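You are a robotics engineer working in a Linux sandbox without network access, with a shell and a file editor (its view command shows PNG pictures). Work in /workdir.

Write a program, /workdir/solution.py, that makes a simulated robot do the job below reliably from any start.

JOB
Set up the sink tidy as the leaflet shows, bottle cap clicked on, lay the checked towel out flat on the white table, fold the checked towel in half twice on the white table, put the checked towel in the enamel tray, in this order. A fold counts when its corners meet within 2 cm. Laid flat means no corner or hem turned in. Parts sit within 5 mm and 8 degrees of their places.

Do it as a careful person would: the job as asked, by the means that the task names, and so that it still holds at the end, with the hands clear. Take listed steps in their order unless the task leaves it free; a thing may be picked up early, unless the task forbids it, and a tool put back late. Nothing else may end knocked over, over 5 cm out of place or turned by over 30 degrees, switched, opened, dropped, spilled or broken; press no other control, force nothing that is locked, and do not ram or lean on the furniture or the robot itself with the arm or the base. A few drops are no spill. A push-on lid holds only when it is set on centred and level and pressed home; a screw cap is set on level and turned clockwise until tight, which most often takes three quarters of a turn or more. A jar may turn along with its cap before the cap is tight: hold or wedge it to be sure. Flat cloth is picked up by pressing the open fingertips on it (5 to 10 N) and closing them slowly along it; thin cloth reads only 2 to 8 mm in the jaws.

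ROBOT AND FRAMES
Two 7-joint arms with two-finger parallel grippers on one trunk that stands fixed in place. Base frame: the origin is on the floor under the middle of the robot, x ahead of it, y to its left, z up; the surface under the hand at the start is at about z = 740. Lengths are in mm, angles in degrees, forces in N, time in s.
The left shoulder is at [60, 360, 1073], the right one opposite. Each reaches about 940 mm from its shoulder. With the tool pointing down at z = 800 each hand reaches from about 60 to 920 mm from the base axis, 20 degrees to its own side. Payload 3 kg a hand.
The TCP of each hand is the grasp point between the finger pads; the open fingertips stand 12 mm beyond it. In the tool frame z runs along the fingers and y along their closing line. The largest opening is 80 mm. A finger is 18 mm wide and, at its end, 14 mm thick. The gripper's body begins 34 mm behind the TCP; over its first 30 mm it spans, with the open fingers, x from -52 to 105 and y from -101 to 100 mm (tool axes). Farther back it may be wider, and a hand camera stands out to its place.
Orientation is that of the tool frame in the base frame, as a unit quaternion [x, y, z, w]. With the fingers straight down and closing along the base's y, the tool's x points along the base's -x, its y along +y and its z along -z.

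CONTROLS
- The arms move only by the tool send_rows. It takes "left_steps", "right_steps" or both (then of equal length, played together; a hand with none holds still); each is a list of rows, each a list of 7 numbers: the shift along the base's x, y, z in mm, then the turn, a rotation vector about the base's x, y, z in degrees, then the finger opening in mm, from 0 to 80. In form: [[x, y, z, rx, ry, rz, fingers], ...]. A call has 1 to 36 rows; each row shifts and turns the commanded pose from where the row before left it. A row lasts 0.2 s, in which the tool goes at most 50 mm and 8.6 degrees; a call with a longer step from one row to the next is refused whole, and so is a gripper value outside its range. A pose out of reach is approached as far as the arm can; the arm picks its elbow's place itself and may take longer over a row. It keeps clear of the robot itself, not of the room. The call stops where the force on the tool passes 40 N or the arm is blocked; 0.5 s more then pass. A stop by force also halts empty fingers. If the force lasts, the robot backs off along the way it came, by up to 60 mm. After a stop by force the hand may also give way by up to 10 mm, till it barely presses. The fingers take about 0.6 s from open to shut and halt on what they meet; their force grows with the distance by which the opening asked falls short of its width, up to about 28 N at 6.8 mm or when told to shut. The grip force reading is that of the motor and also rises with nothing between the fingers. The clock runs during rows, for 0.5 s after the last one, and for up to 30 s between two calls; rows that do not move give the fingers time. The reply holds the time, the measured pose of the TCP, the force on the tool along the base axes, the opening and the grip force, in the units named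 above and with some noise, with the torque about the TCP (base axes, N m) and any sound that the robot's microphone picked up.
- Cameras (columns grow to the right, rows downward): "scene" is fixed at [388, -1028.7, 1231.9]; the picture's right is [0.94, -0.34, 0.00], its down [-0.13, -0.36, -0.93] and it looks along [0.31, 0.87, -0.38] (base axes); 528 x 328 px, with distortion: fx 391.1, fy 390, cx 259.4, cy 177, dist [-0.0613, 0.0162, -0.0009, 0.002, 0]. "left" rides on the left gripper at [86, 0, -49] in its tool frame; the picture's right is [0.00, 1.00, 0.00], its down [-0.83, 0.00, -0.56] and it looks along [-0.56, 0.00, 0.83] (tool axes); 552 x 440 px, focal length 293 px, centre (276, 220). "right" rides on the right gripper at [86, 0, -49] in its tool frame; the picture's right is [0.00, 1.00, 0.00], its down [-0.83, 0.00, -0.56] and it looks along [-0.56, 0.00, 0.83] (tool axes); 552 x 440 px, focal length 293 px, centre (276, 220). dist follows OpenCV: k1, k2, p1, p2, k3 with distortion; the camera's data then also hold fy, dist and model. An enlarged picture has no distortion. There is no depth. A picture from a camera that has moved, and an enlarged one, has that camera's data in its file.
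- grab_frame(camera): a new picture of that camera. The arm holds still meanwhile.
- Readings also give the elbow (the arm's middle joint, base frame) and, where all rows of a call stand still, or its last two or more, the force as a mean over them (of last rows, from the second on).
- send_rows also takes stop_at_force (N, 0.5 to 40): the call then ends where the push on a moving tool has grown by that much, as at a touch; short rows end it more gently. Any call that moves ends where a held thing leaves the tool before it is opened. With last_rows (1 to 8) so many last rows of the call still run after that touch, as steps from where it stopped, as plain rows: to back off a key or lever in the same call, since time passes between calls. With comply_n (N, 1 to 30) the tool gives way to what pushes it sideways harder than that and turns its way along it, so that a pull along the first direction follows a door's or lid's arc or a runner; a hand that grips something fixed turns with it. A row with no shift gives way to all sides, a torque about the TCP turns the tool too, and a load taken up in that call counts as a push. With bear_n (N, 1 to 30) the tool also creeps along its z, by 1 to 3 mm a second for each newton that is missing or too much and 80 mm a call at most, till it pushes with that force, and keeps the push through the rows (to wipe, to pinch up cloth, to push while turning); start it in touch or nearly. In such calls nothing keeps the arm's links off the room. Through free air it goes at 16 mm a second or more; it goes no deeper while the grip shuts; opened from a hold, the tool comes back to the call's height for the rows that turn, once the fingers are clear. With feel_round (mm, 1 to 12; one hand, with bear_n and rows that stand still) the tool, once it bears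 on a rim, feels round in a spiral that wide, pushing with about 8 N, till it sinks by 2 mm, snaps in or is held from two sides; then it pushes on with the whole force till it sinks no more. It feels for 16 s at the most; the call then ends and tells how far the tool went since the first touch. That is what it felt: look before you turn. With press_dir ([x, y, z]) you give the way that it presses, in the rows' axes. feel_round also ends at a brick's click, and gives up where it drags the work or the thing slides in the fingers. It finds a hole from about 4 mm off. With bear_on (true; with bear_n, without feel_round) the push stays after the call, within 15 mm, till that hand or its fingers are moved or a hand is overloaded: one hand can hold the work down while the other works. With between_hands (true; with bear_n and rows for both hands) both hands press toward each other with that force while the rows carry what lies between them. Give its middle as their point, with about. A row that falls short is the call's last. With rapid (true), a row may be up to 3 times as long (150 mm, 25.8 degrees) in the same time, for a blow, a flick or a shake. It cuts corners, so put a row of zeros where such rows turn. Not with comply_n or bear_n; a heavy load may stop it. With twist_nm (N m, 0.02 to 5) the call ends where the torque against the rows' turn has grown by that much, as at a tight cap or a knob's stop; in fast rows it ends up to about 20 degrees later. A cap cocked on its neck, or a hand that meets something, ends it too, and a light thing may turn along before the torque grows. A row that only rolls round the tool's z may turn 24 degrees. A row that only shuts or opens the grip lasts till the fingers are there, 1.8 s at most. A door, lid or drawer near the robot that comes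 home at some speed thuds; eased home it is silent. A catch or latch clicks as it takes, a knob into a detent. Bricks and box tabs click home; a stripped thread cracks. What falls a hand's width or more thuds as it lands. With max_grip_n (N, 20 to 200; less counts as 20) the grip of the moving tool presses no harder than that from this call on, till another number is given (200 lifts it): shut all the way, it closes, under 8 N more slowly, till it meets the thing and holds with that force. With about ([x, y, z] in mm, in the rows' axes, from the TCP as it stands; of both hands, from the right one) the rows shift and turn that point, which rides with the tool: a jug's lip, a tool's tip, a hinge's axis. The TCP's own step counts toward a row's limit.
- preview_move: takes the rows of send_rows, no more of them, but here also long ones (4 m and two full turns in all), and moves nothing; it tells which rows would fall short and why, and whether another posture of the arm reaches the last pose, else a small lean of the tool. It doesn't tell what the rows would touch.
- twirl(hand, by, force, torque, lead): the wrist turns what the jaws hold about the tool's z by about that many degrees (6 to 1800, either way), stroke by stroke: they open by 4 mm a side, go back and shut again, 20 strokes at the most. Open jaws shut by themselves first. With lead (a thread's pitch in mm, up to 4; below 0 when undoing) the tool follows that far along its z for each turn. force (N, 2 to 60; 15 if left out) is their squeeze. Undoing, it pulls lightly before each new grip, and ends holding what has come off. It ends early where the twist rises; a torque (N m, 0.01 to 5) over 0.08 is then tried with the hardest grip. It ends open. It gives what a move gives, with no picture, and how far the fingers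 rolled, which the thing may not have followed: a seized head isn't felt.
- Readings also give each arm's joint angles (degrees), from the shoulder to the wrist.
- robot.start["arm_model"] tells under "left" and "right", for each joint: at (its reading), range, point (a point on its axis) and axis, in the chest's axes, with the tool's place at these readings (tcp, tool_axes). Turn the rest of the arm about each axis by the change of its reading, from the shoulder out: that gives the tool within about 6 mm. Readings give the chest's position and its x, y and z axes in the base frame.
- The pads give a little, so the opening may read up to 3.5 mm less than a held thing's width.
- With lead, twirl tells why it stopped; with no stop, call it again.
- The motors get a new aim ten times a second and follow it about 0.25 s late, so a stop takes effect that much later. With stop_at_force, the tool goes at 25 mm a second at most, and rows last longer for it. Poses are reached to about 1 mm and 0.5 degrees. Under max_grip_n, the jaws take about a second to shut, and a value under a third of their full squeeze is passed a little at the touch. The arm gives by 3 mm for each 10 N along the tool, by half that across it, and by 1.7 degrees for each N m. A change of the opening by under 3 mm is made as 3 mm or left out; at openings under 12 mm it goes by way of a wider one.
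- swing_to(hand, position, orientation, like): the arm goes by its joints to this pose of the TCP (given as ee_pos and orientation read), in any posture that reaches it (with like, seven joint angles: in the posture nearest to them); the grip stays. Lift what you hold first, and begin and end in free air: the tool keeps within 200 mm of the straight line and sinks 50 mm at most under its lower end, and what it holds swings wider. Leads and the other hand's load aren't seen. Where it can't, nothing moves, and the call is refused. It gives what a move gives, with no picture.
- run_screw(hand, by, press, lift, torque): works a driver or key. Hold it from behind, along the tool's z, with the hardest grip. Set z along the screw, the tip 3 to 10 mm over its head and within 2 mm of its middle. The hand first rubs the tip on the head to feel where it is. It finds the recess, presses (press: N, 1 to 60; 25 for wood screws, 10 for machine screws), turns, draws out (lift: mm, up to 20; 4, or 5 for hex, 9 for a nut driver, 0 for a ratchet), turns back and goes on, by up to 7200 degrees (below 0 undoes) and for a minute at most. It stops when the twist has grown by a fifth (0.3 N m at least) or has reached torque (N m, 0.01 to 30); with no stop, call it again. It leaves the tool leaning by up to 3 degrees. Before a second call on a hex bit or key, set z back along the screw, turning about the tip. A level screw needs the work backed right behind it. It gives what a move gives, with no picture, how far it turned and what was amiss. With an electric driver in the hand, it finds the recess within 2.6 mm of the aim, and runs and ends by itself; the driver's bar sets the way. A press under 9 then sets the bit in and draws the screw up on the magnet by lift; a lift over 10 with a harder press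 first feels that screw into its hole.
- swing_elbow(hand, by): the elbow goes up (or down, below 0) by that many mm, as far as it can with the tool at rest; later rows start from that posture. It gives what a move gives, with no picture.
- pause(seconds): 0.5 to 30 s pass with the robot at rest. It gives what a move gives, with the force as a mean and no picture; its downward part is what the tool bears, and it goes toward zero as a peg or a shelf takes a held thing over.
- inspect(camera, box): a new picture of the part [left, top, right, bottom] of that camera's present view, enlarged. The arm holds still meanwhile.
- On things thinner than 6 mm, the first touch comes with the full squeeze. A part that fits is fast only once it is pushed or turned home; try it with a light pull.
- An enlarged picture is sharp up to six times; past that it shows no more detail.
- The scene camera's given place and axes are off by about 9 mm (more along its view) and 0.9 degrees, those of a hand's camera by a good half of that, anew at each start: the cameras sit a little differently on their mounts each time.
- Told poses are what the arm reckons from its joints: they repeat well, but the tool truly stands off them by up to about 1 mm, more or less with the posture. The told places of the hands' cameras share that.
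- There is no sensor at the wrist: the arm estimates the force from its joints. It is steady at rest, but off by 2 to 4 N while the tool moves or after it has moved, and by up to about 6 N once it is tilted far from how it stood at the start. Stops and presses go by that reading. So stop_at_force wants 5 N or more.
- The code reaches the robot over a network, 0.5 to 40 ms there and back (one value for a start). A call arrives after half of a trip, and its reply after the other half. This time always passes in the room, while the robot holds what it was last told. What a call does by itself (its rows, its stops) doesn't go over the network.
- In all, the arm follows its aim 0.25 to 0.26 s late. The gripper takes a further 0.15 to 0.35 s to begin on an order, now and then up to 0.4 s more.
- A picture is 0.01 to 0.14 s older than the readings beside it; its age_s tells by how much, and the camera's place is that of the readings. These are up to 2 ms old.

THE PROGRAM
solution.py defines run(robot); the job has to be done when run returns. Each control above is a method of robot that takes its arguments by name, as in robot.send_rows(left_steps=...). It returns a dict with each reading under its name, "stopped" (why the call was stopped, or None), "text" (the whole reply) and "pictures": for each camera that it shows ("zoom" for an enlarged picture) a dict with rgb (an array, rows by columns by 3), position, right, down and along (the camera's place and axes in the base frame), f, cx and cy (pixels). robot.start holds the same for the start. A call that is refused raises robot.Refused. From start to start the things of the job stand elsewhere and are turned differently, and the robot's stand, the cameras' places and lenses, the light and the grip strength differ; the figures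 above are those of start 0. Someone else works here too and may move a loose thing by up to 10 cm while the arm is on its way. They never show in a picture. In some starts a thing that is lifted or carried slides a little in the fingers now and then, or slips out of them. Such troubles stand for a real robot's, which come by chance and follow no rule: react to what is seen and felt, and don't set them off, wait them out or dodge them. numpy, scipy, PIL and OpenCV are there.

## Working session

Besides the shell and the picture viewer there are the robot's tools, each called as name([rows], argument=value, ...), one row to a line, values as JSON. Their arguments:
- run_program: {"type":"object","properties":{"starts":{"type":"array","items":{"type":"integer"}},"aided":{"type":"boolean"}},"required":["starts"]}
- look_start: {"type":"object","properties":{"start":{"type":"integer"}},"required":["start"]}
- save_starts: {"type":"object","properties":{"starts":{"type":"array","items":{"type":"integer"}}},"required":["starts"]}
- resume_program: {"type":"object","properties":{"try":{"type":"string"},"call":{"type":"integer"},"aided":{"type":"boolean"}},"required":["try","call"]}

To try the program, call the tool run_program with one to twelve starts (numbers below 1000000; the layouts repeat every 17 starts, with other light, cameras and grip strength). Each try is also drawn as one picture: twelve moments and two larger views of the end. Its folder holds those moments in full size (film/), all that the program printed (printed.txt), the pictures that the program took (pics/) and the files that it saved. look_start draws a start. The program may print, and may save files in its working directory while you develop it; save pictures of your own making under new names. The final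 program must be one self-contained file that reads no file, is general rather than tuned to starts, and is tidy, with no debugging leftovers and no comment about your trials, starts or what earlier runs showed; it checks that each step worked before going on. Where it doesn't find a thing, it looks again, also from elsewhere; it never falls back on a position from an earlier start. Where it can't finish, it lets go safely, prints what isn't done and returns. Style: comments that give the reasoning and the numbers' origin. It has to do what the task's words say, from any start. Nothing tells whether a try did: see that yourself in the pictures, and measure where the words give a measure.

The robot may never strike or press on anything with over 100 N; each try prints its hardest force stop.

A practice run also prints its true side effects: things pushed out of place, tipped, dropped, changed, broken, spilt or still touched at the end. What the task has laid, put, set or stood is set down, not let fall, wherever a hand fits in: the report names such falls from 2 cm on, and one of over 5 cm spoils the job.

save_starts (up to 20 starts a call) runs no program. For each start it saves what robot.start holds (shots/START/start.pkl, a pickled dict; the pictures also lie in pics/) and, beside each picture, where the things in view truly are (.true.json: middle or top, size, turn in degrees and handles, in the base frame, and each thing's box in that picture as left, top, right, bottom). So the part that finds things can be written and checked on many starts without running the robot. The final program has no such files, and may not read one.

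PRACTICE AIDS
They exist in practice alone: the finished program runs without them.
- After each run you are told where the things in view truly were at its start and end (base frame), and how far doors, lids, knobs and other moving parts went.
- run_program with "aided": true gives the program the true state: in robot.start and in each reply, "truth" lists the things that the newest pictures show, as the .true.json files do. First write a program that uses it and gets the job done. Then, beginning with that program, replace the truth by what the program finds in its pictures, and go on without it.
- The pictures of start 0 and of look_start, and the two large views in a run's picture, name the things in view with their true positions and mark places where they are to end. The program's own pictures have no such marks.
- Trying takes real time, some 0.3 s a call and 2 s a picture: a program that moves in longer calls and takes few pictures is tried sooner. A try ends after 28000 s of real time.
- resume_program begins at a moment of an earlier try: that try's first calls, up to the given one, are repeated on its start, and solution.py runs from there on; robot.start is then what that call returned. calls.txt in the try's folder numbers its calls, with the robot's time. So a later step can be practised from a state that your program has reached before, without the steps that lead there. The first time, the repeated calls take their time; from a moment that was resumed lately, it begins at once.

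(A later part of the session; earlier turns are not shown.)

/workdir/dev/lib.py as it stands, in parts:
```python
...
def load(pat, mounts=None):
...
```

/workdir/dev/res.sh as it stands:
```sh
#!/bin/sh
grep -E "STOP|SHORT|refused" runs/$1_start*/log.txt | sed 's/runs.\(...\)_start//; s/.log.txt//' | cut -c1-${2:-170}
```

```bash
cd /workdir; cat dev/k4.py dev/k0.py; echo -------; cat dev/o2.py dev/o3.py dev/o3r.py
```

```text
def end_spots(c, end, flap): return {h: pose(c.spot_along(c.corner(end, side) - end * flap * c.ahead, side * c.left, 40), 750, c.turn - side * 90) for h, side in SIDES}
def draw_near(rig, c):
    G = end_spots(c, 1, 26)
    need = next(d for d in range(0, 300, 5) if all(in_reach(h, G[h] - [d - 12, 0, 0, 0, 0, 0]) for h in G))
    if need <= 12: return False
    p = (c.corner(-1, 1) + c.corner(-1, -1)) / 2 + 60 * c.ahead; h = 'right'
    approach(rig, {h: pose(p, 760, c.turn)}, 70)
    rig.move({h: pose(p, 810, c.turn)}, {h: pose(p, 760, c.turn), 'step': 15}); rig.jaws([h], [0], max_grip_n=20)
    rig.move({h: pose(p - [need + 5, 0], 766, c.turn), 'step': 15}); print('near', need, rig.width(h), end=' '); rig.jaws([h], [60], max_grip_n=200); up(rig, [h])
    return True
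def spread(rig, c, end, hem, yc, V, front):
    G = end_spots(c, end, V['flap'])
    z = take(rig, G, 40, 7, 'corner', 1, c.middle)
    half = max(170, np.linalg.norm(G['left'][:2] - G['right'][:2]) / 2 - 10)
    two = lambda x, z, step: pair(np.array([x, yc]), z, half, 90, step)
    rig.shift(HANDS, (-20 * end, 0, 50), 20)
    first, stop = front - 15, hem - 46
    if rig.move(two(560, 1120, 30)): raise GiveUp('lift')
    half = max(205, half - 10)
    if rig.move(two(560, 1120, 12), stop_at_force=10): raise GiveUp('stretch')
    pull = lambda: (rig.force('right')[1] - rig.force('left')[1]) / 2
    hist = []
    for half in range(max(220, int(half)), 256, 5):
        if rig.move(two(560, 1120, 5)): raise GiveUp('stretch2')
        hist.append(round(float(pull()), 1))
        if hist[-1] - min(hist) > 3: break
    log('   stretch', half, hist); half -= 4
    if min(rig.width(h) for h in HANDS) < 0.9: raise GiveUp('lost')
    rev = V['rev']; stop = hem - 46 + rev
    rig.move(two(first, 1110, 25), two(first, 1030, 20), two(stop - 100, 825, 22), two(stop - 30, 785 + rev / 2, 12), two(stop, 760 + V['gap'] + rev, 8), two(stop - rev, 757 + V['gap'], 6))
    if V['gap'] < 8: to_z(rig, z, V['gap'] + 2)
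    snap(rig, 'left', 'held')
    if V['roll']:
        R = V['roll']; G = {h: rig.aim[h] + [0, 0, 2, 0, 0, -side * R] for h, side in SIDES}
        rig.move(G); zero = {h: rig.force(h)[2] for h in HANDS}
        rig.jaws(HANDS, [12], max_grip_n=20)
        for k in range(8):
            todo = [h for h in HANDS if rig.force(h)[2] - zero[h] < 3]
            if not todo: break
            rig.shift(todo, (0, 0, -1))
        snap(rig, 'left', 'opened'); n = 8; slope = np.sin(np.radians(R)) / 2
        steps = [[4.0, 0, float(slope * 8 * (k > 1)), 0, 0, 0, 12.0 + 8 * k] for k in range(1, n + 1)] + [[6.0, 0, 0, 0, 0, 0, 76.0]] * 4 + [[0.0] * 6 + [76.0]]
        rig.call('send_rows', left_steps=steps, right_steps=steps)
        for h in HANDS: rig.aim[h] = rig.measured(h); rig.grip[h] = 76
    else: rig.jaws(HANDS, [V['open']], max_grip_n=20)
    snap(rig, 'left', 'opened'); up(rig, HANDS)
def peek(rig, tag, b):
    snap(rig, 'scene', tag); t = tw(rig, tag); print(tag, rel(t, b), end=' '); return t
def fold1(rig, c, front, near, yc, V):
    l, r = (c.corner(1, 1) + c.corner(-1, 1)) / 2, (c.corner(1, -1) + c.corner(-1, -1)) / 2
    v = unit(l - r); a = bearing(v); l, r = c.spot_along(l, v, 50), c.spot_along(r, -v, 50)
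    half = np.linalg.norm(l - r) / 2; m = (l + r) / 2
    z = take(rig, {'left': pose(l, 870, a - 180), 'right': pose(r, 870, a)}, 50, 9, 'middle1', 1, m)
    row = lambda x, z, step: pair(np.array([x, yc]), z, half, 90, step)
    rig.move(pair(m, 830, half, a, 15), pair(m, 950, half, a, 20), row(front - 25, 950, 20))
    rig.move(row(front - 25, 880, 15), row(front + 80, 850, 15), row(near + 125, 790, 15), row(near + 165, 768, 8))
    to_z(rig, z, 12); rig.jaws(HANDS, [24]); rig.shift(HANDS, (18, 0, 4), 8); up(rig, HANDS)
def lay(rig, edge, hem, way, floor, top, tag):
    """wipes the hanging towel over an edge (a point, at height top) and lays it along way, the hems ending hem mm beyond the edge"""
    h = 'left'; b = bearing(way) - 90
    at = lambda s, z, step: {h: leaned(h, pose(edge + s * way, z, b)), 'step': step}
    rig.move(at(-30, top + 280, 20)); rig.unwind(h); peek(rig, 'hang' + tag, b)
    rig.move(at(-30, top + 205, 15), at(90, top + 160, 15), at(hem + 190, floor + 55, 15), at(hem + 230, floor + 32, 8))
    rig.jaws([h], [30]); rig.shift([h], (*(V['push'] * way), 4), 8); up(rig, [h])
def fold2(rig, c, t, front, y, V):
    t = t[:, :2]; o = np.argsort(t[:, 1]); src, dst = t[o[:2]].mean(0), t[o[2:]].mean(0)
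    v = unit(dst - src); u = np.array([v[1], -v[0]]); p = (src + dst) / 2 + 86 * u
    e = c.edge(p - 80 * u, -u), c.edge(p + 80 * u, u); log('   edges', e)
    n = p - (80 + e[0] - V['inset']) * u + V['off'][0] * v; f = n + 136 * unit(p + 68 * u + V['off'][1] * v - n)
    m, a, half = (n + f) / 2, bearing(f - n), 68
    duo = lambda xy, z, turn, step: pair(xy, z, half, turn, step, 0, -15)
    G = duo(m, 870, a, 0); del G['step']
    z = take(rig, G, V['wide'], V['f2'], 'middle2', 2, m); snap(rig, 'right', 'pinch2')
    top = np.array([front - 30, y])
    rig.move(duo(m, 830, a, 15), duo(m, 1020, a, 20)); rig.move(*[duo(m + s * (top - m), 1020, a + s * (90 - a), 20) for s in np.linspace(0, 1, 13)[1:]])
    peek(rig, 'hang2', -90)
    at = lambda s, z, step: duo(np.array([front + s, y]), z, 90, step)
    rig.move(at(-30, 945, 15), at(90, 900, 15), at(45 + 190, 795, 15), at(45 + 230, 772, 8))
    rig.jaws(HANDS, [30]); rig.shift(HANDS, (40, 0, 4), 8); up(rig, HANDS)
def drag(rig, c, end, way, inset, wide=5):
    G = {h: leaned(h, pose(c.spot_along(c.corner(end, side) - inset * end * c.ahead, side * c.left, 20, 16), 750, 0 if end > 0 else -side * 90)) for h, side in SIDES}
    approach(rig, G, 0); bear(rig, G, 4)
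    rig.move({**{h: rig.aim[h] + np.r_[way * end * c.ahead + side * wide * c.left, 0, 0, 0, 0] for h, side in SIDES}, 'step': 10})
    up(rig, HANDS)
def flat(t): T = TRUTH['checked towel']; return np.abs(np.array(sides(t)) - [511, 353, 511, 351]).max() < 7 and T['top_z'] < 751
def regrip(rig, c, kind):
    h = 'left'; u = c.ahead; p = c.middle + 125 * u; p = p + c.edge(p, u) * u
    def close(wide, drift):
        n = int(wide // 5); steps = [[*(drift * wide / 2 / n * u), 0, 0, 0, 0, wide * (1 - k / n)] for k in range(1, n + 1)]
        half = n * 2 // 3
        rig.call('send_rows', left_steps=[[float(x) for x in r] for r in steps[:half]]); snap(rig, h, 'closing')
        rig.call('send_rows', left_steps=[[float(x) for x in r] for r in steps[half:]] + [[0.0] * 7] * 3); rig.aim[h][:2] += drift * wide / 2 * u; rig.grip[h] = 0
    if kind == 'A':
        G = {h: pose(p - 14 * u, 870, c.turn - 180)}; take(rig, G, 80, 24, 'tube', 4, c.middle); rig.aim[h][3] = c.turn - 180; return 90
    inner, wide, drift, force = kind
    G = {h: pose(p - (inner - wide / 2) * u, 870, c.turn - 90, 0, -2.5)}
    approach(rig, G, wide); bear(rig, G, force, 4); snap(rig, h, 'pinned'); close(wide, drift); snap(rig, h, 'shut')
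    rig.shift([h], (0, 0, 30), 10); snap(rig, h, 'regrip'); return 0
def towel(rig):
    front = TRUTH['white table']['top'][0] - 365; near = np.clip(380, front + 35, front + 60)
    left = max([rect(W['tidy'], (156, 110), W['tidy'][3])[:, 1].max()] + [W[k][1] + 30 for k in SEAT])
    yc = max(left + 345, 100)
    home = W['tray'].copy()
    rig.go('left', pose((480, 420), 1080, 0))
    views = orbit(rig, 'right', W['tidy'][:3] + [0, 0, 32], 240, 4, ''); fit('tidy', W['tidy'], views, others('tidy'), (0, 1, 3), (16, 9, 4, 2.5, 2, 2), MOUNT['right'])
    rig.go('right', pose((480, -380), 1060, 45))
    right = rect(home, (235, 320), home[3])[:, 1].min(); need = yc + 290 - right
    if need > 0: slide(rig, home[:2] + [0, need])
    c, t = overview(rig, np.array(TRUTH['checked towel']['corners']).mean(0)[:2], 'pleated')
    mid = np.array([near + 177, yc])
    if draw_near(rig, c): c, t = overview(rig, c.middle - [60, 0], 'pleated')
    for k in range(2):
        spread(rig, c, 1, near + 354 + (0 if V['roll'] else 25), yc, V, front)
        c, t = overview(rig, mid, 'pass'); print('pass', state(c), sides(t), end='; ')
        for j in range(2):
            if flat(t): break
            hem = min(c.corner(-1, 1)[0], c.corner(-1, -1)[0]); way = hem - front + 60
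            drag(rig, c, -1, way, 85); c, t = overview(rig, c.middle - [way, 0], 'near'); print('near', int(way), state(c), sides(t), end='; ')
            smooth(rig, c, 1, near + 354 - (c.corner(1, 1) + c.corner(1, -1))[0] / 2, 8); c, t = overview(rig, mid, 'far'); print('far', state(c), sides(t), end='; ')
        if flat(t): break
    if c.area < 170000: return
    fold1(rig, c, front, near + 15, yc, V)
    c, t = overview(rig, np.array([near + 100, yc]), 'fold1', 3); print('\nFOLD1', (t[1] - t[0])[:2].astype(int), (t[2] - t[3])[:2].astype(int), state(c))
    if c.area < 70000 or c.size[1] < 480: return
    y = max(min(right - 150, 200), left + 150)
    fold2(rig, c, t, front, y, V)
    c, t = overview(rig, np.array([front + 175, y]), 'fold2', 6, 360); print('FOLD2', V['wide'], V['off'], spread4(t), rel(t, -90), state(c))
    if spread4(t) > 70: return
    rig.go('right', pose((480, -380), 1060, 45))
    if need > 0: slide(rig, home[:2])
    turned = regrip(rig, c, V['regrip']); print('regrip', V['regrip'], rig.width('left'), end=' ')
    h = 'left'; rig.move({h: np.r_[rig.aim[h][:2] - 110 * c.ahead, 960, rig.aim[h][3], 0, 0], 'step': 18}, {h: np.r_[rig.aim[h][:2] - 150 * c.ahead, 1046, rig.aim[h][3], 0, 0], 'step': 18})
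    t = W['tray']; way = heading(t[3] + 90)
    lay(rig, t[:2] - 158 * way, 25, way, TABLE + 4, TABLE + 26, '3')
    rig.go(h, viewpoint(h, t[:3], 340, 0, (20, 12, 4), {})); c = Cloth(see(rig, h, 'loaded'), 8); b = t[3]; t = tw(rig, 'loaded'); print('LOADED', spread4(t), rel(t, b), state(c))
ORDER = [1, 4, 7, 12, 13, 15, 0, 9, 6]
V = dict(inset=18, off=(0, 0), f2=14, regrip=(60, 76, 0, 10), push=40)
def run(robot):
    try:
        rig, s = begin(robot); k = ORDER.index(s)
        V.update([dict(flap=26, rev=0, gap=12, open=70, roll=0), dict(flap=26, rev=15, gap=2, open=44, roll=0), dict(flap=36, rev=18, gap=2, roll=12)][k % 3]); print('ABC'[k % 3], end=' ')
        V['wide'] = (80, 60)[k % 2]
        towel(rig)
    except GiveUp as e: print('GAVE UP', e)
def bear(rig, spots, force, layers=1):
    """spots: hand -> pose; goes down and presses"""
    hands = list(spots)
    at = lambda z: {h: np.r_[spots[h][:2], z, spots[h][3:]] for h in hands}
    rig.move(at(820), {**at(795), 'step': 13})
    zero = {h: rig.force(h)[2] for h in hands}
    rig.move({**at(754 + 2 * layers), 'step': 11})
    done = set(); hist = []
    for k in range(14):
        lack = {h: force - (rig.force(h)[2] - zero[h]) for h in hands}; hist.append([round(float(force - v), 1) for h, v in lack.items()])
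        done |= {h for h in hands if lack[h] < 0.5}
        if len(done) == len(hands): break
        rig.move({h: rig.aim[h] - np.r_[0, 0, np.clip((lack[h] + 0.5) / 3.8, 0.6, 2.5), 0, 0, 0] for h in hands if h not in done})
    log('   bear', hist[-2:], [round(rig.aim[h][2], 1) for h in hands], [rig.state[h + '_torque'] for h in hands])
    return {h: rig.aim[h][2] for h in hands}
def approach(rig, spots, opening):
    rig.grip.update({h: opening for h in spots})
    if 'right' in spots: rig.go('right', leaned('right', np.r_[spots['right'][:2], 980, spots['right'][3:]])); rig.unwind('right')
    else: rig.go('right', pose((480, -380), 1060, 45))
    rig.move({h: np.r_[rig.aim[h][:2], max(rig.aim[h][2], 940), rig.aim[h][3:]] for h in spots}, {h: leaned(h, np.r_[g[:2], 940, g[3:]]) for h, g in spots.items()})
    for h in spots: rig.unwind(h)
def take(rig, spots, opening, force, tag, layers=1, inward=None):
    approach(rig, spots, opening); hands = list(spots)
    for k in range(3):
        z = bear(rig, spots, force, layers)
        rig.jaws(hands, [0], max_grip_n=20)
        rig.move({**{h: rig.aim[h] + [0, 0, 20, 0, 0, 0] for h in hands}, 'step': 10}, max_grip_n=200)
        log('   held', tag, [rig.width(h) for h in hands])
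        miss = [h for h in hands if rig.width(h) <= 0.9]
        if not miss: return z
        print('miss', tag, end='; ')
        rig.shift(hands, (0, 0, -16), 9); rig.jaws(hands, [opening])
        for h in miss: spots[h][:2] += 7 * unit(inward - spots[h][:2])
        rig.shift(hands, (0, 0, 60))
    raise GiveUp('miss ' + tag)
def up(rig, hands): rig.shift(hands, (0, 0, 30), 15); rig.shift(hands, (0, 0, 150))
def to_z(rig, z, gap, step=4): rig.move({**{h: np.r_[rig.aim[h][:2], z[h] + gap, rig.aim[h][3:]] for h in z}, 'step': step})
def overview(rig, xy, name, height=2, distance=470):
    rig.grip.update(left=80, right=80)
    rig.go('left', pose((440, 620), 1020, -45))
    rig.unwind('right'); goal = viewpoint('right', np.r_[xy, TABLE], distance, 180, (22, 14, 30, 6), {}); rig.go('right', goal)
    if np.abs(rig.aim['right'] - goal).max() > 5:
        rig.call('swing_to', hand='right', position=goal[:3].tolist(), orientation=attitude(goal).as_quat().tolist(), like=upright_joints('right', goal).tolist()); rig.aim['right'] = goal
    for h in HANDS: rig.unwind(h)
    c = Cloth(see(rig, 'right', name), height); t = tw(rig, name)
    log('   cloth', c.area, c.checks, c.whole, c.size.round(), round(c.turn), [c.corner(*s).tolist() for s in ((-1, -1), (1, -1), (1, 1), (-1, 1))])
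    return c, t
def state(c): t = TRUTH['checked towel']; return f"{t['lies_open']} z{t['top_z']:.0f} a{c.area // 1000} n{c.checks}"
def spread4(t): return round(max(np.linalg.norm(a - b) for a in t for b in t))
def slide(rig, to):
    t = W['tray']; p = t[:2] + 116 * heading(t[3]); h = 'left'; rig.grip[h] = 24
    travel(rig, h, pose(p, 900, t[3] + 90)); rig.unwind(h)
    rig.move({h: pose(p, 800, t[3] + 90)}, {h: pose(p, 766, t[3] + 90), 'step': 17})
    rig.jaws([h], [0]); rig.shift([h], (*(to - t[:2]), 0), 22)
    rig.jaws([h], [24]); rig.shift([h], (0, 0, 200)); see(rig, h, ''); log('   tray', W['tray'], to, t[3])
def pair(xy, z, half, turn, step, roll=0, pitch=0):
    d = half * heading(turn)
    return {'left': leaned('left', pose(xy + d, z, turn - 180, pitch, -roll)), 'right': leaned('right', pose(xy - d, z, turn, pitch, roll)), 'step': step}
SIDES = (('left', 1), ('right', -1))
def rel(t, b): return ((t - t.mean(0))[:, :2] @ np.c_[heading(b), heading(b + 90)]).round().astype(int).tolist()
def smooth(rig, c, end, way, wide=5, inset=13):
    G = {h: leaned(h, pose(c.corner(end, side) - inset * end * c.ahead - 14 * side * c.left, 750, 0 if end > 0 else -side * 90)) for h, side in SIDES}
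    approach(rig, G, 0); bear(rig, G, 4)
    rig.move({**{h: rig.aim[h] + np.r_[way * end * c.ahead + side * wide * c.left, 0, 0, 0, 0] for h, side in SIDES}, 'step': 8})
    up(rig, HANDS)
def sides(t): return [round(np.linalg.norm(t[i] - t[i - 1])) for i in range(4)]
TIDYX = [501, 646, 609, 547, 568, 578, 513, 502, 617, 607, 581, 556, 569, 422, 651, 461, 671]
def begin(robot):
    rig = Rig(robot); truth(rig)
    rig.move({'left': pose((540, 380), 1120, 0, 20), 'right': pose((520, -340), 1120, 0, 20)})
    see(rig, 'right', ''); see(rig, 'left', '')
    rig.move({'left': pose((660, 260), 1100, 0, 12), 'right': pose((680, -340), 1100, 0, 12)})
    see(rig, 'right', ''); see(rig, 'left', '')
    return rig, TIDYX.index(int(W['tidy'][0]))
-------
def shut(rig, hands, wide, way, step=6, lead=1):
    n = int(np.ceil(wide / step))
    steps = [[*map(float, wide / 2 / n * way * (k <= n)), 0, 0, 0, 0, float(np.clip(wide * (1 - (k - lead) / n), 0, wide))] for k in range(1, n + lead + 4)]
    rig.call('send_rows', **{h + '_steps': steps for h in hands}, max_grip_n=200)
    for h in hands: rig.aim[h][:2] += wide / 2 * way; rig.grip[h] = 0
def T(rig, tag, cam='left'):
    snap(rig, cam, tag); truth(rig); t = tw(rig, tag); print(tag, (t - [*t[1, :2], 740]).round().astype(int).tolist(), t[1, :2].round(), rig.width('left'), rig.width('right')); return t
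def carry(rig, t, V):
    t = t[:, :2].astype(float); d, wide = V['d'], V['wide']; h = 'left'
    r, l = (t[0] + t[1]) / 2, (t[2] + t[3]) / 2; v = unit(l - r); u = np.array([v[1], -v[0]]); a = bearing(u); L = (l - r) @ v
    at = lambda s, z, step: {h: leaned(h, pose(r + V['mid'] * u + s * v, z, a)), 'step': step}
    G = {h: at(L - d + wide / 2, 752, 0)[h]}
    approach(rig, G, wide, 880); bear(rig, G, V['force'], 2)
    shut(rig, [h], wide, -v); T(rig, 'shut')
    R = (L - 2 * d + V['more']) / 2
    rig.move(*[at(L - d - R + R * np.cos(k), 752 + V['gap'] * k / np.pi + V['arc'] * R * np.sin(k), 22) for k in np.linspace(0, np.pi, 25)[1:]]); T(rig, 'placed')
    rig.jaws([h], [50] * 2); up(rig, [h]); T(rig, 'carried')
    return r, u, v, r + (L / 2 - V['more'] / 2 - 3) * v
def shake_out(rig, r, u, v, f, V):
    half = V['span'] / 2; a = bearing(u); inner, wide, force = V['tube']; L = (f - r) @ v
    duo = lambda s, z, step: pair(r + (V['inset'] + half) * u + s * v, z, half, a, step, 0, V['pitch'])
    G = duo(L - inner + wide / 2, 752, 0); del G['step']
    approach(rig, G, wide, 880); bear(rig, G, force, 4); snap(rig, 'right', 'tubeopen')
    shut(rig, HANDS, wide, -v); T(rig, 'tube', 'right')
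    R = L - inner + 20
    rig.move(*[duo(L - inner - R + R * np.cos(k), 755 + 1.12 * R * np.sin(k), 22) for k in np.linspace(0, np.pi / 2 - 0.15, 10)[1:]], duo(20, 752 + L + 15, 15)); T(rig, 'hang', 'right')
    rig.move(duo(70, 752 + L - 30, 14), duo(L - 30, 800, 18), duo(L - inner + 40, 768, 10)); T(rig, 'laid', 'right')
    rig.jaws(HANDS, [30] * 2); up(rig, HANDS, (*(30 * v), 4)); t = T(rig, 'fold2', 'right'); print('FOLD2', spread4(t), state())
    return t
def load(rig, t, u, v, V):
    h = 'left'; r = t[:, :2].mean(0); a = bearing(u); inner, wide, force = V['tube2']
    c, _ = overview(rig, r + 88 * u + 128 * v, 'folded', 8, 380); L = 250 + c.edge(r + 88 * u + 250 * v, v)
    rig.move({'right': PARK['right'], h: pose((480, 560), 1060, 0, 10)}); see(rig, h, ''); home = W['tray'].copy(); print('L', L, home)
    goal = np.r_[r + 88 * u + (L + 30 + 158) * v, TABLE, a - 180, 0, 0]
    slide(rig, goal, np.r_[goal[:2] + 60 * v, goal[2:]]); tray = W['tray']
    at = lambda xy, z, step: {h: leaned(h, pose(xy, z, a)), 'step': step}
    p = r + 88 * u + (L - inner) * v; G = {h: at(p + wide / 2 * v, 752, 0)[h]}
    approach(rig, G, wide, 880); bear(rig, G, force, 4); shut(rig, [h], wide, -v); T(rig, 'tube2')
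    end = tray[:2] + (L / 2 - inner + 8) * v
    rig.move(at(p + 5 * v, 790, 10), at(p + 25 * v, V['high'], 10), at(end - 60 * v, V['high'], 16), at(end, 776, 10)); T(rig, 'dragged')
    rig.jaws([h], [30] * 2); up(rig, [h], (*(12 * v), 4)); t = T(rig, 'loaded'); print('LOADED', spread4(t), state(), (t[:, :2].mean(0) - tray[:2]).round())
def slide(rig, to, via=None):
    t = W['tray']; h = 'left'; rig.grip[h] = 24; grip = lambda t, z: pose(t[:2] + 116 * heading(t[3]), z, t[3] + 90)
    t[3] = wrap(t[3], -135)
    approach(rig, {h: grip(t, 900)}, 24, 900)
    rig.move({h: grip(t, 800)}, {h: grip(t, 766), 'step': 17})
    rig.jaws([h], [0]); rig.move(*[{h: grip(g, 766), 'step': 22} for g in (via, to) if g is not None])
    rig.jaws([h], [24]); rig.shift([h], (0, 0, 160)); see(rig, h, ''); log('   tray', W['tray'], to)
V = dict(d=90, wide=70, force=13, mid=84, more=8, gap=16, arc=0.92, inset=14, span=146, pitch=-14, tube=(40, 60, 8), tube2=(40, 60, 8), high=812)
def carry(rig, t, V):
    t = t[:, :2].astype(float); d, wide = V['d'], V['wide']; h = 'left'
    r, l = (t[0] + t[1]) / 2, (t[2] + t[3]) / 2; v = unit(l - r); u = np.array([v[1], -v[0]]); a = bearing(u); L = (l - r) @ v
    at = lambda s, z, step: {h: leaned(h, pose(r + V['mid'] * u + s * v, z, a)), 'step': step}
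    G = {h: at(L - d + wide / 2, 752, 0)[h]}
    approach(rig, G, wide, 880); bear(rig, G, V['force'], 2)
    shut(rig, [h], wide, -v); T(rig, 'shut')
    R = (L - 2 * d + V['more']) / 2
    rig.move(*[at(L - d - R + R * np.cos(k), 752 + V['gap'] * k / np.pi + V['arc'] * R * np.sin(k), 24) for k in np.linspace(0, np.pi, 25)[1:]]); T(rig, 'placed')
    unshut(rig, [h], 40, -v); T(rig, 'opened'); rig.shift([h], (*(-V['sweep'] * v), 0), 10); T(rig, 'swept'); rig.shift([h], (0, 0, 130)); T(rig, 'carried')
    return r, u, v
def unshut(rig, hands, wide, way, step=10, lead=1):
    n = int(np.ceil(wide / step))
    steps = [[*map(float, wide / 2 / n * way * (k > lead)), 0, 0, 0, 0, float(min(wide, 4 + wide * k / n))] for k in range(1, n + lead + 1)]
    rig.call('send_rows', **{h + '_steps': steps for h in hands})
    for h in hands: rig.aim[h][:2] += wide / 2 * way; rig.grip[h] = wide
def stroke(rig, r, u, v, V):
    a = bearing(v); P = {'left': pose(r + V['mid'] * u + 238 * v, 752, a - 180, -15)}
    at = lambda s, z, step: {'right': pose(r + V['mid'] * u + s * v, z, a, -15), 'step': step}
    approach(rig, {**P, 'right': at(20, 752, 0)['right']}, 70, 860); bear(rig, P, 6, 6)
    for k in range(2):
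        rig.move(at(100, 790, 30), at(100, V['low'], 12)); snap(rig, 'right', 'start'); rig.move(at(10, V['low'], 10)); T(rig, 'stroked', 'right'); say(rig, 'stroked')
        rig.move(at(5, 800, 15)); T(rig, 'lifted', 'right')
    up(rig, HANDS); t = T(rig, 'fold2', 'right'); print('FOLD2', spread4(t), state())
    return t
V.update(d=62, wide=50, gap=19, more=0, sweep=60, low=764, force=12)
def run(robot):
    rig = Rig(robot); truth(rig); t = tw(rig)
    r, u, v = carry(rig, t, V)
    t = stroke(rig, r, u, v, V)
```

```bash
cd /workdir; cat dev/lib.py dev/pk.py dev/lay2.py; python3 -c "
import pickle,numpy as np
L=pickle.load(open('tmp/layouts.pkl','rb'))
for k,v in L.items(): print(k, v['F'], {a:np.round(b[:4]).astype(int).tolist() for a,b in v['T'].items() if a in ('tidy','tray','leaflet')}, np.array(v['towel'])[:,:2].astype(int).tolist() if not isinstance(v['towel'],dict) else v['towel'].keys())
"; cat runs/044*/printed.txt | head -30; ls shots; ls runs | head -100
```

```text
import glob,pickle,os,sys,time
for f in ['a_head']+[os.path.basename(g)[:-3] for g in sorted(glob.glob('/workdir/src/c*.py'))]:
    exec(compile(open(f'/workdir/src/{f}.py').read(),f,'exec'))
np.set_printoptions(precision=2,suppress=True,linewidth=170)
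NAMES = {'tidy': 'sink tidy', 'sponge': 'dish sponge', 'cup': 'brush cup', 'brush': 'pot brush', 'bottle': 'soap bottle', 'cap': 'bottle cap', 'tray': 'enamel tray', 'leaflet': 'sink tidy leaflet'}
def load(pat, mounts=None):
    out=[]
    for f in sorted(glob.glob(pat)):
        d=pickle.load(open(f,'rb')); s=d['state']
        h=min(HANDS,key=lambda h:np.linalg.norm(np.subtract(s[h+'_ee_pos'],d['pic']['position'])))
        v=View(d['pic'],s[h+'_grip_width'],mounts[h] if mounts else np.zeros(6)); v.hand=h; v.file=f; v.state=s; v.T={}; v.truth={t['name']:t for t in d['truth'] or []}
        for k,n in NAMES.items():
            t=v.truth.get(n)
            if t:
                p=np.array([*t['centre'][:2],t['foot_top_z'][0],t['yaw'],0,0],float)
                if k=='leaflet': p[:2]-=96*heading(p[3]+90)
                v.T[k]=p
        out.append(v)
    return out
def draw(v,name,place,others={},zoom=3,size=130):
    e=edges_of(name,to_own(place,v.eye)); P=to_base(place,e[:,:3]); sh=v.shows(P,{**{o:(a,2.0) for o,a in others.items()},name:(place,-0.8)})
    p=v.project(P); c=(p.min(0)+p.max(0))/2-size/2
    M=np.array([[zoom,0,-c[0]*zoom],[0,zoom,-c[1]*zoom]])
    im=cv2.warpAffine(np.ascontiguousarray((v.rgb*(0.6+0.4*v.free[...,None]))[:,:,::-1]).astype(np.uint8),M,(int(size*zoom),)*2,flags=cv2.INTER_CUBIC)
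    for q,s in zip((p-c)*zoom,sh):
        if s: cv2.circle(im,tuple(np.round(q).astype(int)),1,(255,0,255),-1)
    return im
def show(ims,cols):
    ims=list(ims)
    while len(ims)%cols: ims.append(ims[0]*0)
    cv2.imwrite('/workdir/tmp/a.png',np.vstack([np.hstack(ims[i:i+cols]) for i in range(0,len(ims),cols)]))
def mounts_of(run):
    f=run+'/mounts.npy'
    if os.path.exists(f): return dict(zip(HANDS,np.load(f)))
    M={}
    for h,n in (('left','tray'),('right','tidy')):
        V=load(f'{run}/*_{n}_orbit.pkl'); M[h]=np.zeros(6)
        if not V: continue
        T={}; [T.update(v.T) for v in V]
        t0=time.process_time()
        p,q=fit(n,T[n]+[2,-2,0,1,0,0],V,{k:T[k] for k in T if k!=n},(0,1,3),(16,9,4,2.5,2,2),M[h])
        print(run,n,len(V),'err',(p-T[n])[[0,1,3]],'q',round(q,2),'mount',M[h],round(time.process_time()-t0,1))
    np.save(f,[M[h] for h in HANDS]); return M
import sys,glob,pickle,cv2,numpy as np,os
# usage: pk.py cols scale glob...
cols=int(sys.argv[1]); sc=float(sys.argv[2]); ims=[]
for g in sys.argv[3:]:
  for f in sorted(glob.glob(g)):
    im=pickle.load(open(f,'rb'))['pic']['rgb'][:,:,::-1] if f.endswith('pkl') else cv2.imread(f)
    c=np.zeros((440,552,3),np.uint8); h,w=min(440,im.shape[0]),min(552,im.shape[1]); c[:h,:w]=im[:h,:w]
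    c=cv2.resize(c,None,fx=sc,fy=sc,interpolation=cv2.INTER_AREA if sc<1 else cv2.INTER_CUBIC)
    cv2.putText(c,f.split('/')[1][4:]+' '+os.path.basename(f)[:-4],(5,14),0,0.45,(0,255,255),1); ims.append(c)
while len(ims)%cols: ims.append(ims[0]*0)
cv2.imwrite('tmp/a.png',np.vstack([np.hstack(ims[i:i+cols]) for i in range(0,len(ims),cols)]))
exec(open('/workdir/dev/lib.py').read())
exec(open('/workdir/src/b_rig.py').read()); exec(open('/workdir/src/d_plan.py').read())
import json
SEAT = {'sponge': (0, 36, 6), 'cup': (-39, -16, 6), 'brush': (-39, -16, 10), 'bottle': (39, -16, 6), 'cap': (39, -16, 106)}
L={}
for run in sorted(glob.glob('runs/017_*')+glob.glob('runs/019_*')):
    s=int(run.split('start')[1])%17
    if s in L: continue
    T={}; tr={}
    for f in sorted(glob.glob(run+'/*.pkl'))[:12]:
        d=pickle.load(open(f,'rb'))
        for t in d['truth'] or []: tr.setdefault(t['name'],t)
    for k,n in NAMES.items():
        t=tr.get(n)
        if t:
            p=np.array([*t['centre'][:2],t['foot_top_z'][0],t['yaw'],0,0],float)
            if k=='leaflet': p[:2]-=96*heading(p[3]+90)
            T[k]=p
    L[s]=dict(T=T,F=tr['white table']['top'][0]-365,towel=np.array(tr['checked towel']['own_corners']),table=tr['white table']['top'])
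pickle.dump(L,open('tmp/layouts.pkl','wb'))
for s in sorted(L):
    T=L[s]['T']; F=L[s]['F']; t=T['tidy']; th={'tidy':t}
    for k,(x,y,z) in SEAT.items(): th[k]=np.r_[t[:2]+x*heading(t[3])+y*heading(t[3]+90),TABLE+z,t[3],0,0]
    if 'leaflet' in T: th['leaflet']=T['leaflet']
    def ymin(xs,yaw,pitch=0,z=765,op=60):
        return next(y for y in range(-400,300,5) if all(clearance(np.array([pose((x,yy),z,yaw,pitch) for x in xs for yy in (y,y+30,y+60,y+120,y+200)]),hand_points(op),th)>12))
    near=max(F+25,380); c=L[s]['towel']; u=unit(c[1,:2]-c[0,:2]); a=bearing(u); p=c[1,:2]-26*u+10*heading(a+90)
    left=max((t[:2]+i*78*heading(t[3])+j*55*heading(t[3]+90))[1] for i in (-1,1) for j in (-1,1))
    print(s,'F',int(F),'tidy',t[[0,1,3]].astype(int),'left',int(left),'leaf',T['leaflet'][:2].astype(int) if 'leaflet' in T else None,'tray',T['tray'][[0,1,3]].astype(int),
      'ymin spread',ymin(np.linspace(near+100,near+360,5),90),'fold1',ymin(np.linspace(F+150,F+220,3),90),'-90:',ymin(np.linspace(near+100,near+360,5),-90),
      'c1',c[1,:2].astype(int),'clear',int(clearance(pose(p,750,a+90),hand_points(40),th)[0]),'c2',c[2,:2].astype(int))
0 310.0 {'tidy': [501, -283, 740, 154], 'tray': [580, 492, 740, -73], 'leaflet': [769, -265, 740, -86]} [[408, -19], [729, 38], [683, 244], [356, 197]]
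10 460.0 {'tidy': [581, -275, 740, 75], 'tray': [690, 390, 740, -78], 'leaflet': [974, -185, 740, -93]} [[527, -92], [852, -75], [831, 138], [501, 128]]
13 260.0 {'tidy': [422, -391, 740, -86], 'tray': [564, 404, 740, -69], 'leaflet': [725, -253, 740, -98]} [[353, 10], [668, -71], [711, 141], [395, 227]]
14 360.0 {'tidy': [651, -427, 740, 88], 'tray': [629, 381, 740, -83], 'leaflet': [876, -314, 740, -90]} [[511, -150], [823, -58], [753, 145], [435, 59]]
2 410.0 {'tidy': [609, -203, 740, 89], 'tray': [747, 500, 740, -79], 'leaflet': [860, -187, 740, -90]} [[467, 23], [771, -95], [839, 110], [535, 234]]
5 310.0 {'tidy': [578, -408, 740, -125], 'tray': [567, 452, 740, -97], 'leaflet': [773, -270, 740, -87]} [[387, 52], [702, -34], [747, 177], [433, 268]]
1 410.0 {'tidy': [646, -353, 740, 104], 'tray': [650, 488, 740, -78], 'leaflet': [901, -206, 740, -86]} [[506, 11], [832, 25], [812, 240], [484, 232]]
11 360.0 {'tidy': [556, -380, 740, -90], 'tray': [669, 431, 740, -73], 'leaflet': [805, -343, 740, -83]} [[480, -111], [805, -85], [780, 127], [449, 109]]
12 360.0 {'tidy': [569, -488, 740, 111], 'tray': [602, 428, 740, -72], 'leaflet': [820, -243, 740, -93]} [[447, 47], [748, -78], [820, 126], [520, 257]]
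15 360.0 {'tidy': [461, -420, 740, -55], 'tray': [685, 453, 740, -88], 'leaflet': [867, -166, 740, -86]} [[475, -31], [784, 72], [708, 272], [391, 177]]
16 310.0 {'tidy': [671, -328, 740, -47], 'tray': [510, 395, 740, -101], 'leaflet': [814, -220, 740, -90]} [[394, -72], [709, 12], [646, 216], [323, 137]]
3 410.0 {'tidy': [547, -189, 740, -180], 'tray': [685, 376, 740, -90], 'leaflet': [908, -303, 740, -93]} [[542, -70], [868, -70], [861, 141], [530, 152]]
4 410.0 {'tidy': [568, -382, 740, -89], 'tray': [621, 330, 740, -92], 'leaflet': [917, -198, 740, -95]} [[466, -114], [791, -97], [768, 119], [440, 108]]
6 260.0 {'tidy': [513, -355, 740, 58], 'tray': [478, 461, 740, -69], 'leaflet': [747, -191, 740, -84]} [[341, 42], [667, 41], [658, 255], [327, 261]]
7 360.0 {'tidy': [502, -379, 740, -31], 'tray': [568, 336, 740, -77], 'leaflet': [853, -315, 740, -97]} [[400, -35], [715, -116], [758, 95], [443, 183]]
8 410.0 {'tidy': [617, -421, 740, -65], 'tray': [657, 356, 740, -101], 'leaflet': [854, -211, 740, -86]} [[465, 13], [785, -46], [815, 166], [493, 235]]
9 310.0 {'tidy': [607, -199, 740, 22], 'tray': [630, 354, 740, -98], 'leaflet': [796, -335, 740, -80]} [[374, 39], [664, -111], [754, 87], [465, 242]]
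shut [[2, -5, 3], [0, 0, 1], [6, 490, 1], [3, 477, 4]] [421. -84.] 3.5 79.9
placed [[2, -5, 3], [0, 0, 1], [13, 88, 8], [8, 82, 17]] [421. -84.] 3.5 79.9
opened [[2, -5, 3], [0, 0, 1], [9, 76, 17], [6, 75, 18]] [421. -84.] 39.7 79.9
swept [[2, -5, 2], [0, 0, 1], [10, 37, 19], [7, 21, 22]] [421. -84.] 39.7 79.9
carried [[2, -5, 2], [0, 0, 1], [10, 37, 18], [7, 21, 22]] [421. -84.] 39.7 79.9
stroked [[3, -5, 4], [0, 0, 1], [13, 1, 16], [17, -36, 34]] [420. -85.] 69.9 69.9
lifted [[3, -5, 4], [0, 0, 1], [12, 7, 18], [16, -29, 33]] [420. -85.] 69.9 69.9
stroked [[3, -5, 4], [0, 0, 1], [16, -6, 20], [13, -63, 2]] [420. -85.] 69.9 69.9
lifted [[3, -5, 4], [0, 0, 1], [17, -58, 3], [13, -63, 1]] [420. -85.] 69.9 69.9
fold2 [[3, -5, 4], [0, 0, 1], [17, -58, 3], [13, -63, 1]] [420. -85.] 69.9 69.9
FOLD2 64 0.3 z762
0
1
10
11
12
13
14
15
16
2
3
4
5
6
7
8
9
002_start1
003_start0
004_start0
005_start3
006_start3
007_start3
008_start3
009_start3
010_start6
011_start6
012_start6
013_start10
013_start13
013_start9
014_start0
014_start1
014_start10
014_start13
014_start3
014_start6
014_start9
015_start0
015_start12
015_start13
015_start16
015_start5
015_start6
015_start7
015_start9
016_start13
017_start0
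017_start10
017_start13
017_start14
017_start2
017_start5
018_start0
019_start1
019_start11
019_start12
019_start13
019_start15
019_start16
019_start3
019_start4
019_start6
019_start7
019_start8
019_start9
020_start1
020_start12
020_start13
020_start15
020_start4
020_start7
021_start1
021_start12
021_start13
021_start15
021_start4
021_start7
022_start0
022_start1
022_start12
022_start13
022_start15
022_start3
022_start4
022_start7
023_start1
023_start12
023_start13
023_start15
023_start4
023_start7
024_start0
024_start12
024_start13
024_start15
024_start4
024_start6
024_start7
024_start9
025_start0
025_start1
025_start12
025_start13
025_start15
025_start4
025_start7
025_start9
026_start0
026_start1
026_start12
026_start13
026_start15
026_start4
026_start7
026_start9
027_start13
```

View /workdir/start0/pics/000_scene.png

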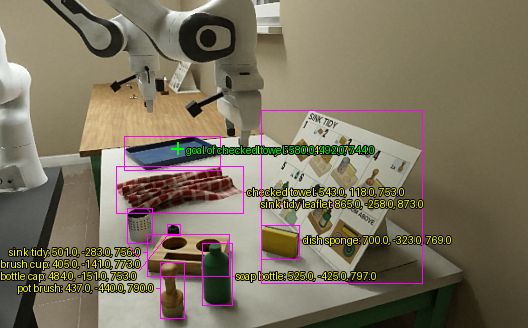

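```bash
cd /workdir; for d in runs/032_*; do echo "== $d"; cut -c1-420 $d/printed.txt | head -4; done; dev/res.sh 032 200 | head -40; python3 dev/lay2.py | cut -c1-200
```

```text
== runs/032_start0
A pass 0.98 z758 a175 n139 [509, 339, 495, 341]; near 150 0.9 z750 a155 n126 [511, 312, 505, 316]; far 1.0 z747 a180 n140 [510, 353, 512, 350]; 
FOLD1 [-2  7] [5 7] 0.52 z756 a90 n68
hang2 [[54, 10], [-38, 7], [-40, -14], [24, -3]] FOLD2 80 (0, 0) 110 [[57, 20], [-44, -23], [-42, -13], [28, 15]] 0.29 z776 a50 n39
== runs/032_start1
A near 80 3.2 pass 0.94 z761 a167 n132 [512, 342, 496, 309]; near 129 0.9 z747 a153 n125 [512, 312, 509, 311]; far 1.0 z745 a179 n140 [512, 354, 516, 353]; 
FOLD1 [-2  5] [3 7] 0.53 z757 a90 n72
hang2 [[5, 15], [1, 8], [-8, -12], [1, -10]] FOLD2 80 (0, 0) 29 [[5, 12], [-3, 4], [-5, -15], [2, 0]] 0.27 z765 a46 n40
regrip (60, 76, 0, 10) 6.3 hang3 [[15, 5], [-40, 17], [5, -3], [20, -19]] LOADED 71 [[16, -6], [-43, 0], [2, -10], [26, 16]] 0.24 z783 a40 n34
== runs/032_start12
A pass 0.96 z774 a173 n138 [510, 348, 498, 321]; near 117 0.91 z749 a157 n126 [512, 307, 509, 329]; far 1.0 z744 a180 n140 [511, 355, 516, 353]; 
FOLD1 [-3  6] [3 8] 0.52 z756 a90 n70
hang2 [[15, 10], [-4, 2], [-4, -4], [-7, -8]] FOLD2 60 (0, 0) 24 [[14, 4], [-6, -9], [-5, -3], [-2, 8]] 0.26 z772 a44 n31
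regrip (60, 76, 0, 10) 7.6 hang3 [[-5, 22], [3, 9], [2, -15], [0, -15]] LOADED 34 [[20, 13], [-4, -11], [-6, -9], [-9, 8]] 0.27 z778 a47 n33
== runs/032_start13
B pass 0.96 z755 a168 n130 [516, 333, 507, 323]; Traceback (most recent call last):
  File "<frozen runpy>", line 203, in _run_module_as_main
  File "<frozen runpy>", line 88, in _run_code
== runs/032_start15
C near 60 2.4 pass 0.84 z772 a148 n113 [515, 296, 453, 271]; near 143 0.92 z756 a155 n119 [514, 341, 480, 298]; far 1.0 z755 a179 n138 [513, 354, 485, 343]; near 94 0.93 z755 a159 n124 [513, 344, 482, 301]; far 1.0 z755 a179 n138 [514, 355, 486, 342]; pass 1.0 z755 a162 n126 [517, 349, 477, 338]; near 154 0.9 z755 a157 n123 [512, 315, 481, 313]; far 1.0 z755 a180 n138 [513, 352, 486, 339]; near 92 0.91 z755 a158 n124
FOLD1 [-3  3] [ 10 -25] 0.52 z757 a90 n70
hang2 [[15, 17], [-4, 5], [-6, -12], [-5, -11]] FOLD2 60 (0, 0) 40 [[13, 18], [-7, 2], [-7, 1], [2, -20]] 0.27 z772 a47 n40
regrip (60, 76, 0, 10) 3.2 hang3 [[5, 20], [-6, -1], [-6, -14], [8, -6]] LOADED 34 [[6, 18], [-7, 3], [-8, -5], [9, -16]] 0.28 z780 a46 n40
== runs/032_start4
B pass 0.96 z758 a171 n140 [511, 347, 500, 327]; near 127 0.92 z747 a157 n126 [513, 313, 503, 327]; far 1.0 z745 a180 n140 [512, 355, 514, 353]; 
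FOLD1 [-4  7] [4 8] 0.53 z757 a90 n72
hang2 [[36, 14], [-22, 25], [-43, -27], [29, -11]] FOLD2 60 (0, 0) 89 [[19, 3], [-27, 44], [-35, -44], [43, -2]] 0.28 z778 a45 n39
== runs/032_start6
C miss corner; GAVE UP stretch
== runs/032_start7
C pass 0.97 z756 a160 n126 [518, 353, 484, 352]; near 156 0.91 z747 a154 n124 [514, 311, 508, 329]; far 1.0 z744 a179 n140 [513, 354, 516, 352]; 
FOLD1 [-2  5] [3 6] 0.52 z757 a90 n71
hang2 [[28, 11], [12, 1], [-26, -7], [-13, -6]] FOLD2 80 (0, 0) 61 [[26, 12], [16, 7], [-27, -18], [-15, -1]] 0.28 z760 a47 n38
regrip (60, 76, 0, 10) 4.6 hang3 [[26, 13], [6, 4], [-22, -8], [-10, -10]] LOADED 52 [[23, 8], [10, 6], [-23, -17], [-11, 3]] 0.28 z776 a48 n40
== runs/032_start9
B pass 0.96 z757 a171 n140 [515, 331, 506, 335]; Traceback (most recent call last):
  File "<frozen runpy>", line 203, in _run_module_as_main
  File "<frozen runpy>", line 88, in _run_code
1:   SHORT [786.0, -10.0, 752.0, 0.0, 0.0, 0.0] ['right hand 13 (row 13: the arm is stretched; short by 9.0 mm and 0.0 degrees)']
1:   SHORT [560.0, 249.0, 1132.0, 180.0, 22.0, 0.0] ['right hand 6 (row 6: the arm is stretched; short by 16.0 mm and 7.0 degrees)']
12:   unwind refused left it found no way there; nothing moved
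13:   SHORT [288.0, 5.0, 932.0, 90.0, 0.0, 0.0] ['right hand 4 (row 4: the arm would meet the other arm; short by 6.0 mm and 0.0 degrees)']
13:   SHORT [300.0, 249.0, 1132.0, 180.0, 22.0, 0.0] ['right hand 2 (row 2: the arm would meet the other arm; short by 7.0 mm and 2.0 degrees)']
6:   unwind refused left it found no way there; nothing moved
6:   STOP stopped in row 3 (left hand): the held thing left the tool; the commanded pose is now the  [[621.0, 231.0, 773.0, -94.0, 0.0, 0.0], [628.0, 49.0, 771.0, 86.0, -0.0, 0.0]]
9:   SHORT [361.0, 223.0, 1132.0, 180.0, 22.0, 0.0] ['right hand 8 (row 8: the arm would meet the other arm; short by 10.0 mm and 3.0 degrees)']
0 F 310 tidy [ 501 -283  154] left -199 leaf [ 769 -264] tray [580 492 -73] ymin spread 0 fold1 -105 -90: 20 c1 [729  38] clear 33 c2 [683 244]
1 F 410 tidy [ 646 -353  104] left -264 leaf [ 901 -205] tray [650 488 -78] ymin spread -165 fold1 -165 -90: -220 c1 [832  25] clear 0 c2 [812 240]
2 F 410 tidy [ 609 -203   89] left -124 leaf [ 860 -187] tray [747 500 -79] ymin spread 75 fold1 -20 -90: 90 c1 [771 -95] clear 20 c2 [839 110]
3 F 410 tidy [ 547 -189 -180] left -134 leaf [ 908 -302] tray [685 376 -90] ymin spread -25 fold1 -25 -90: -80 c1 [868 -70] clear -1 c2 [861 141]
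4 F 410 tidy [ 568 -382  -89] left -303 leaf [ 917 -197] tray [621 330 -92] ymin spread -195 fold1 -200 -90: -260 c1 [791 -97] clear 70 c2 [768 119]
5 F 310 tidy [ 578 -408 -125] left -312 leaf [ 773 -270] tray [567 452 -97] ymin spread -5 fold1 -250 -90: 10 c1 [702 -34] clear 10 c2 [747 177]
6 F 260 tidy [ 513 -355   58] left -259 leaf [ 746 -191] tray [478 461 -69] ymin spread 140 fold1 -175 -90: 95 c1 [667  41] clear 4 c2 [658 255]
7 F 360 tidy [ 502 -379  -31] left -291 leaf [ 852 -315] tray [568 336 -77] ymin spread -200 fold1 -195 -90: -260 c1 [ 715 -116] clear 92 c2 [758  95]
8 F 410 tidy [ 617 -421  -65] left -327 leaf [ 854 -210] tray [ 657  356 -101] ymin spread 55 fold1 -245 -90: 70 c1 [785 -46] clear -5 c2 [815 166]
9 F 310 tidy [ 607 -199   22] left -118 leaf [ 796 -334] tray [630 354 -98] ymin spread -20 fold1 -50 -90: -45 c1 [ 664 -111] clear -8 c2 [754  87]
10 F 460 tidy [ 581 -275   75] left -185 leaf [ 974 -184] tray [690 390 -78] ymin spread -95 fold1 -95 -90: -150 c1 [852 -75] clear 65 c2 [831 138]
11 F 360 tidy [ 556 -380  -90] left -302 leaf [ 804 -342] tray [669 431 -73] ymin spread -75 fold1 -195 -90: -60 c1 [805 -85] clear -1 c2 [780 127]
12 F 360 tidy [ 569 -488  111] left -395 leaf [ 820 -242] tray [602 428 -72] ymin spread -20 fold1 -300 -90: -15 c1 [748 -78] clear 13 c2 [820 126]
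13 F 260 tidy [ 422 -391  -86] left -309 leaf [ 724 -252] tray [564 404 -69] ymin spread 0 fold1 -205 -90: 15 c1 [668 -71] clear 21 c2 [711 141]
14 F 360 tidy [ 651 -427   88] left -347 leaf [ 876 -314] tray [629 381 -83] ymin spread -245 fold1 -265 -90: -295 c1 [823 -58] clear 39 c2 [753 145]
15 F 360 tidy [ 461 -420  -55] left -324 leaf [ 867 -165] tray [685 453 -88] ymin spread -245 fold1 -250 -90: -300 c1 [784  72] clear 27 c2 [708 272]
16 F 310 tidy [ 671 -328  -47] left -233 leaf [ 814 -220] tray [ 510  395 -101] ymin spread 40 fold1 -235 -90: 45 c1 [709  12] clear 45 c2 [646 216]
```

```bash
cd /workdir; python3 dev/pk.py 3 0.9 'runs/032_start7/*pleated.pkl' 'runs/032_start7/*pass.pkl' 'runs/032_start7/*near.pkl' 'runs/032_start7/*far.pkl' 'runs/032_start7/*fold1.pkl'; cat runs/032_start7/log.txt | cut -c1-200 | head -50
```

```text
   MOVED tray [568. 336. 740. -77.   0.   0.] [569. 613. 740. -77.   0.   0.] 
   tray [569. 613. 740. -77.   0.   0.] [568.         612.48065131] -77.0
  [44] towel pleated [[400, -35, 741], [715, -116, 741], [758, 95, 746], [442, 183, 741]] 780.0 0.39
   cloth 68338 74 True [354. 229.] -17 [[400.0, -36.0], [714.0, -117.0], [757.0, 91.0], [439.0, 185.0]]
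   bear [[4.5, 5.5], [6.7, 7.0]] [np.float64(750.7), np.float64(751.9)] [[0.05, 0.04, 0.1], [0.11, -0.01, -0.18]]
   held corner [1.9, 2.4]
   stretch 240 [0.3, 1.0, 1.5, 3.1, 7.3]
  [103] towel pass [[454, -82, 741], [807, -69, 741], [819, 415, 741], [468, 436, 741]] 756.0 0.97
   cloth 160619 126 False [328. 517.] 0 [[456.0, -83.0], [779.0, -73.0], [778.0, 424.0], [471.0, 430.0]]
   bear [[1.2, 5.6], [3.9, 5.4]] [np.float64(753.8), np.float64(755.4)] [[0.15, -0.11, 0.03], [0.0, -0.07, -0.05]]
  [131] towel near [[345, -80, 688], [651, -79, 741], [664, 429, 741], [337, 434, 705]] 747.0 0.91
   cloth 154620 124 True [314. 522.] 0 [[353.0, -82.0], [649.0, -81.0], [661.0, 423.0], [351.0, 430.0]]
   bear [[3.3, 4.1], [5.6, 4.0]] [np.float64(753.2), np.float64(752.8)] [[0.14, 0.04, 0.07], [-0.08, -0.11, -0.06]]
  [167] towel far [[389, -78, 741], [743, -82, 741], [756, 434, 741], [404, 435, 741]] 744.0 1.0
   cloth 179594 140 True [362. 524.] -2 [[391.0, -80.0], [741.0, -84.0], [753.0, 429.0], [407.0, 429.0]]
   bear [[7.2, 6.4], [9.2, 8.8]] [np.float64(751.9), np.float64(750.9)] [[-0.07, 0.06, 0.03], [-0.02, 0.13, 0.08]]
   held middle1 [2.4, 2.4]
  [210] towel fold1 [[424, -95, 743], [422, -90, 741], [418, 428, 741], [415, 422, 742]] 757.0 0.52
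   cloth 90197 71 True [187. 530.] 1 [[428.0, -98.0], [597.0, -83.0], [589.0, 434.0], [420.0, 422.0]]
   edges (np.int64(18), np.int64(-1))
   bear [[13.7, 13.5], [13.7, 13.7]] [np.float64(753.2), np.float64(755.9)] [[-0.18, -0.16, 0.19], [-0.11, -0.09, 0.13]]
   held middle2 [3.2, 3.5]
  [244] towel hang2 [[329, -56, 785], [319, -40, 779], [311, -2, 758], [312, -15, 780]] 1033.0 0.06
  [269] towel fold2 [[428, -57, 741], [423, -47, 743], [398, -4, 741], [415, -16, 742]] 760.0 0.28
   cloth 47060 38 True [267. 216.] 0 [[430.0, -56.0], [663.0, -45.0], [653.0, 124.0], [423.0, 159.0]]
   MOVED tray [569. 613. 740. -77.   0.   0.] [567. 337. 740. -77.   0.   0.] 
   tray [567. 337. 740. -77.   0.   0.] [568. 336.] -77.0
   bear [[9.4], [11.6]] [np.float64(748.8)] [[0.04, 0.05, 0.27]]
  [318] towel hang3 [[420, 194, 842], [407, 212, 839], [389, 236, 821], [390, 224, 846]] 1067.0 0.06
   MOVED tray [567. 337. 740. -77.   0.   0.] [573. 338. 740. -77.   0.   0.] loaded
  [334] towel loaded [[513, 212, 745], [508, 224, 747], [479, 251, 746], [501, 244, 748]] 776.0 0.28
```

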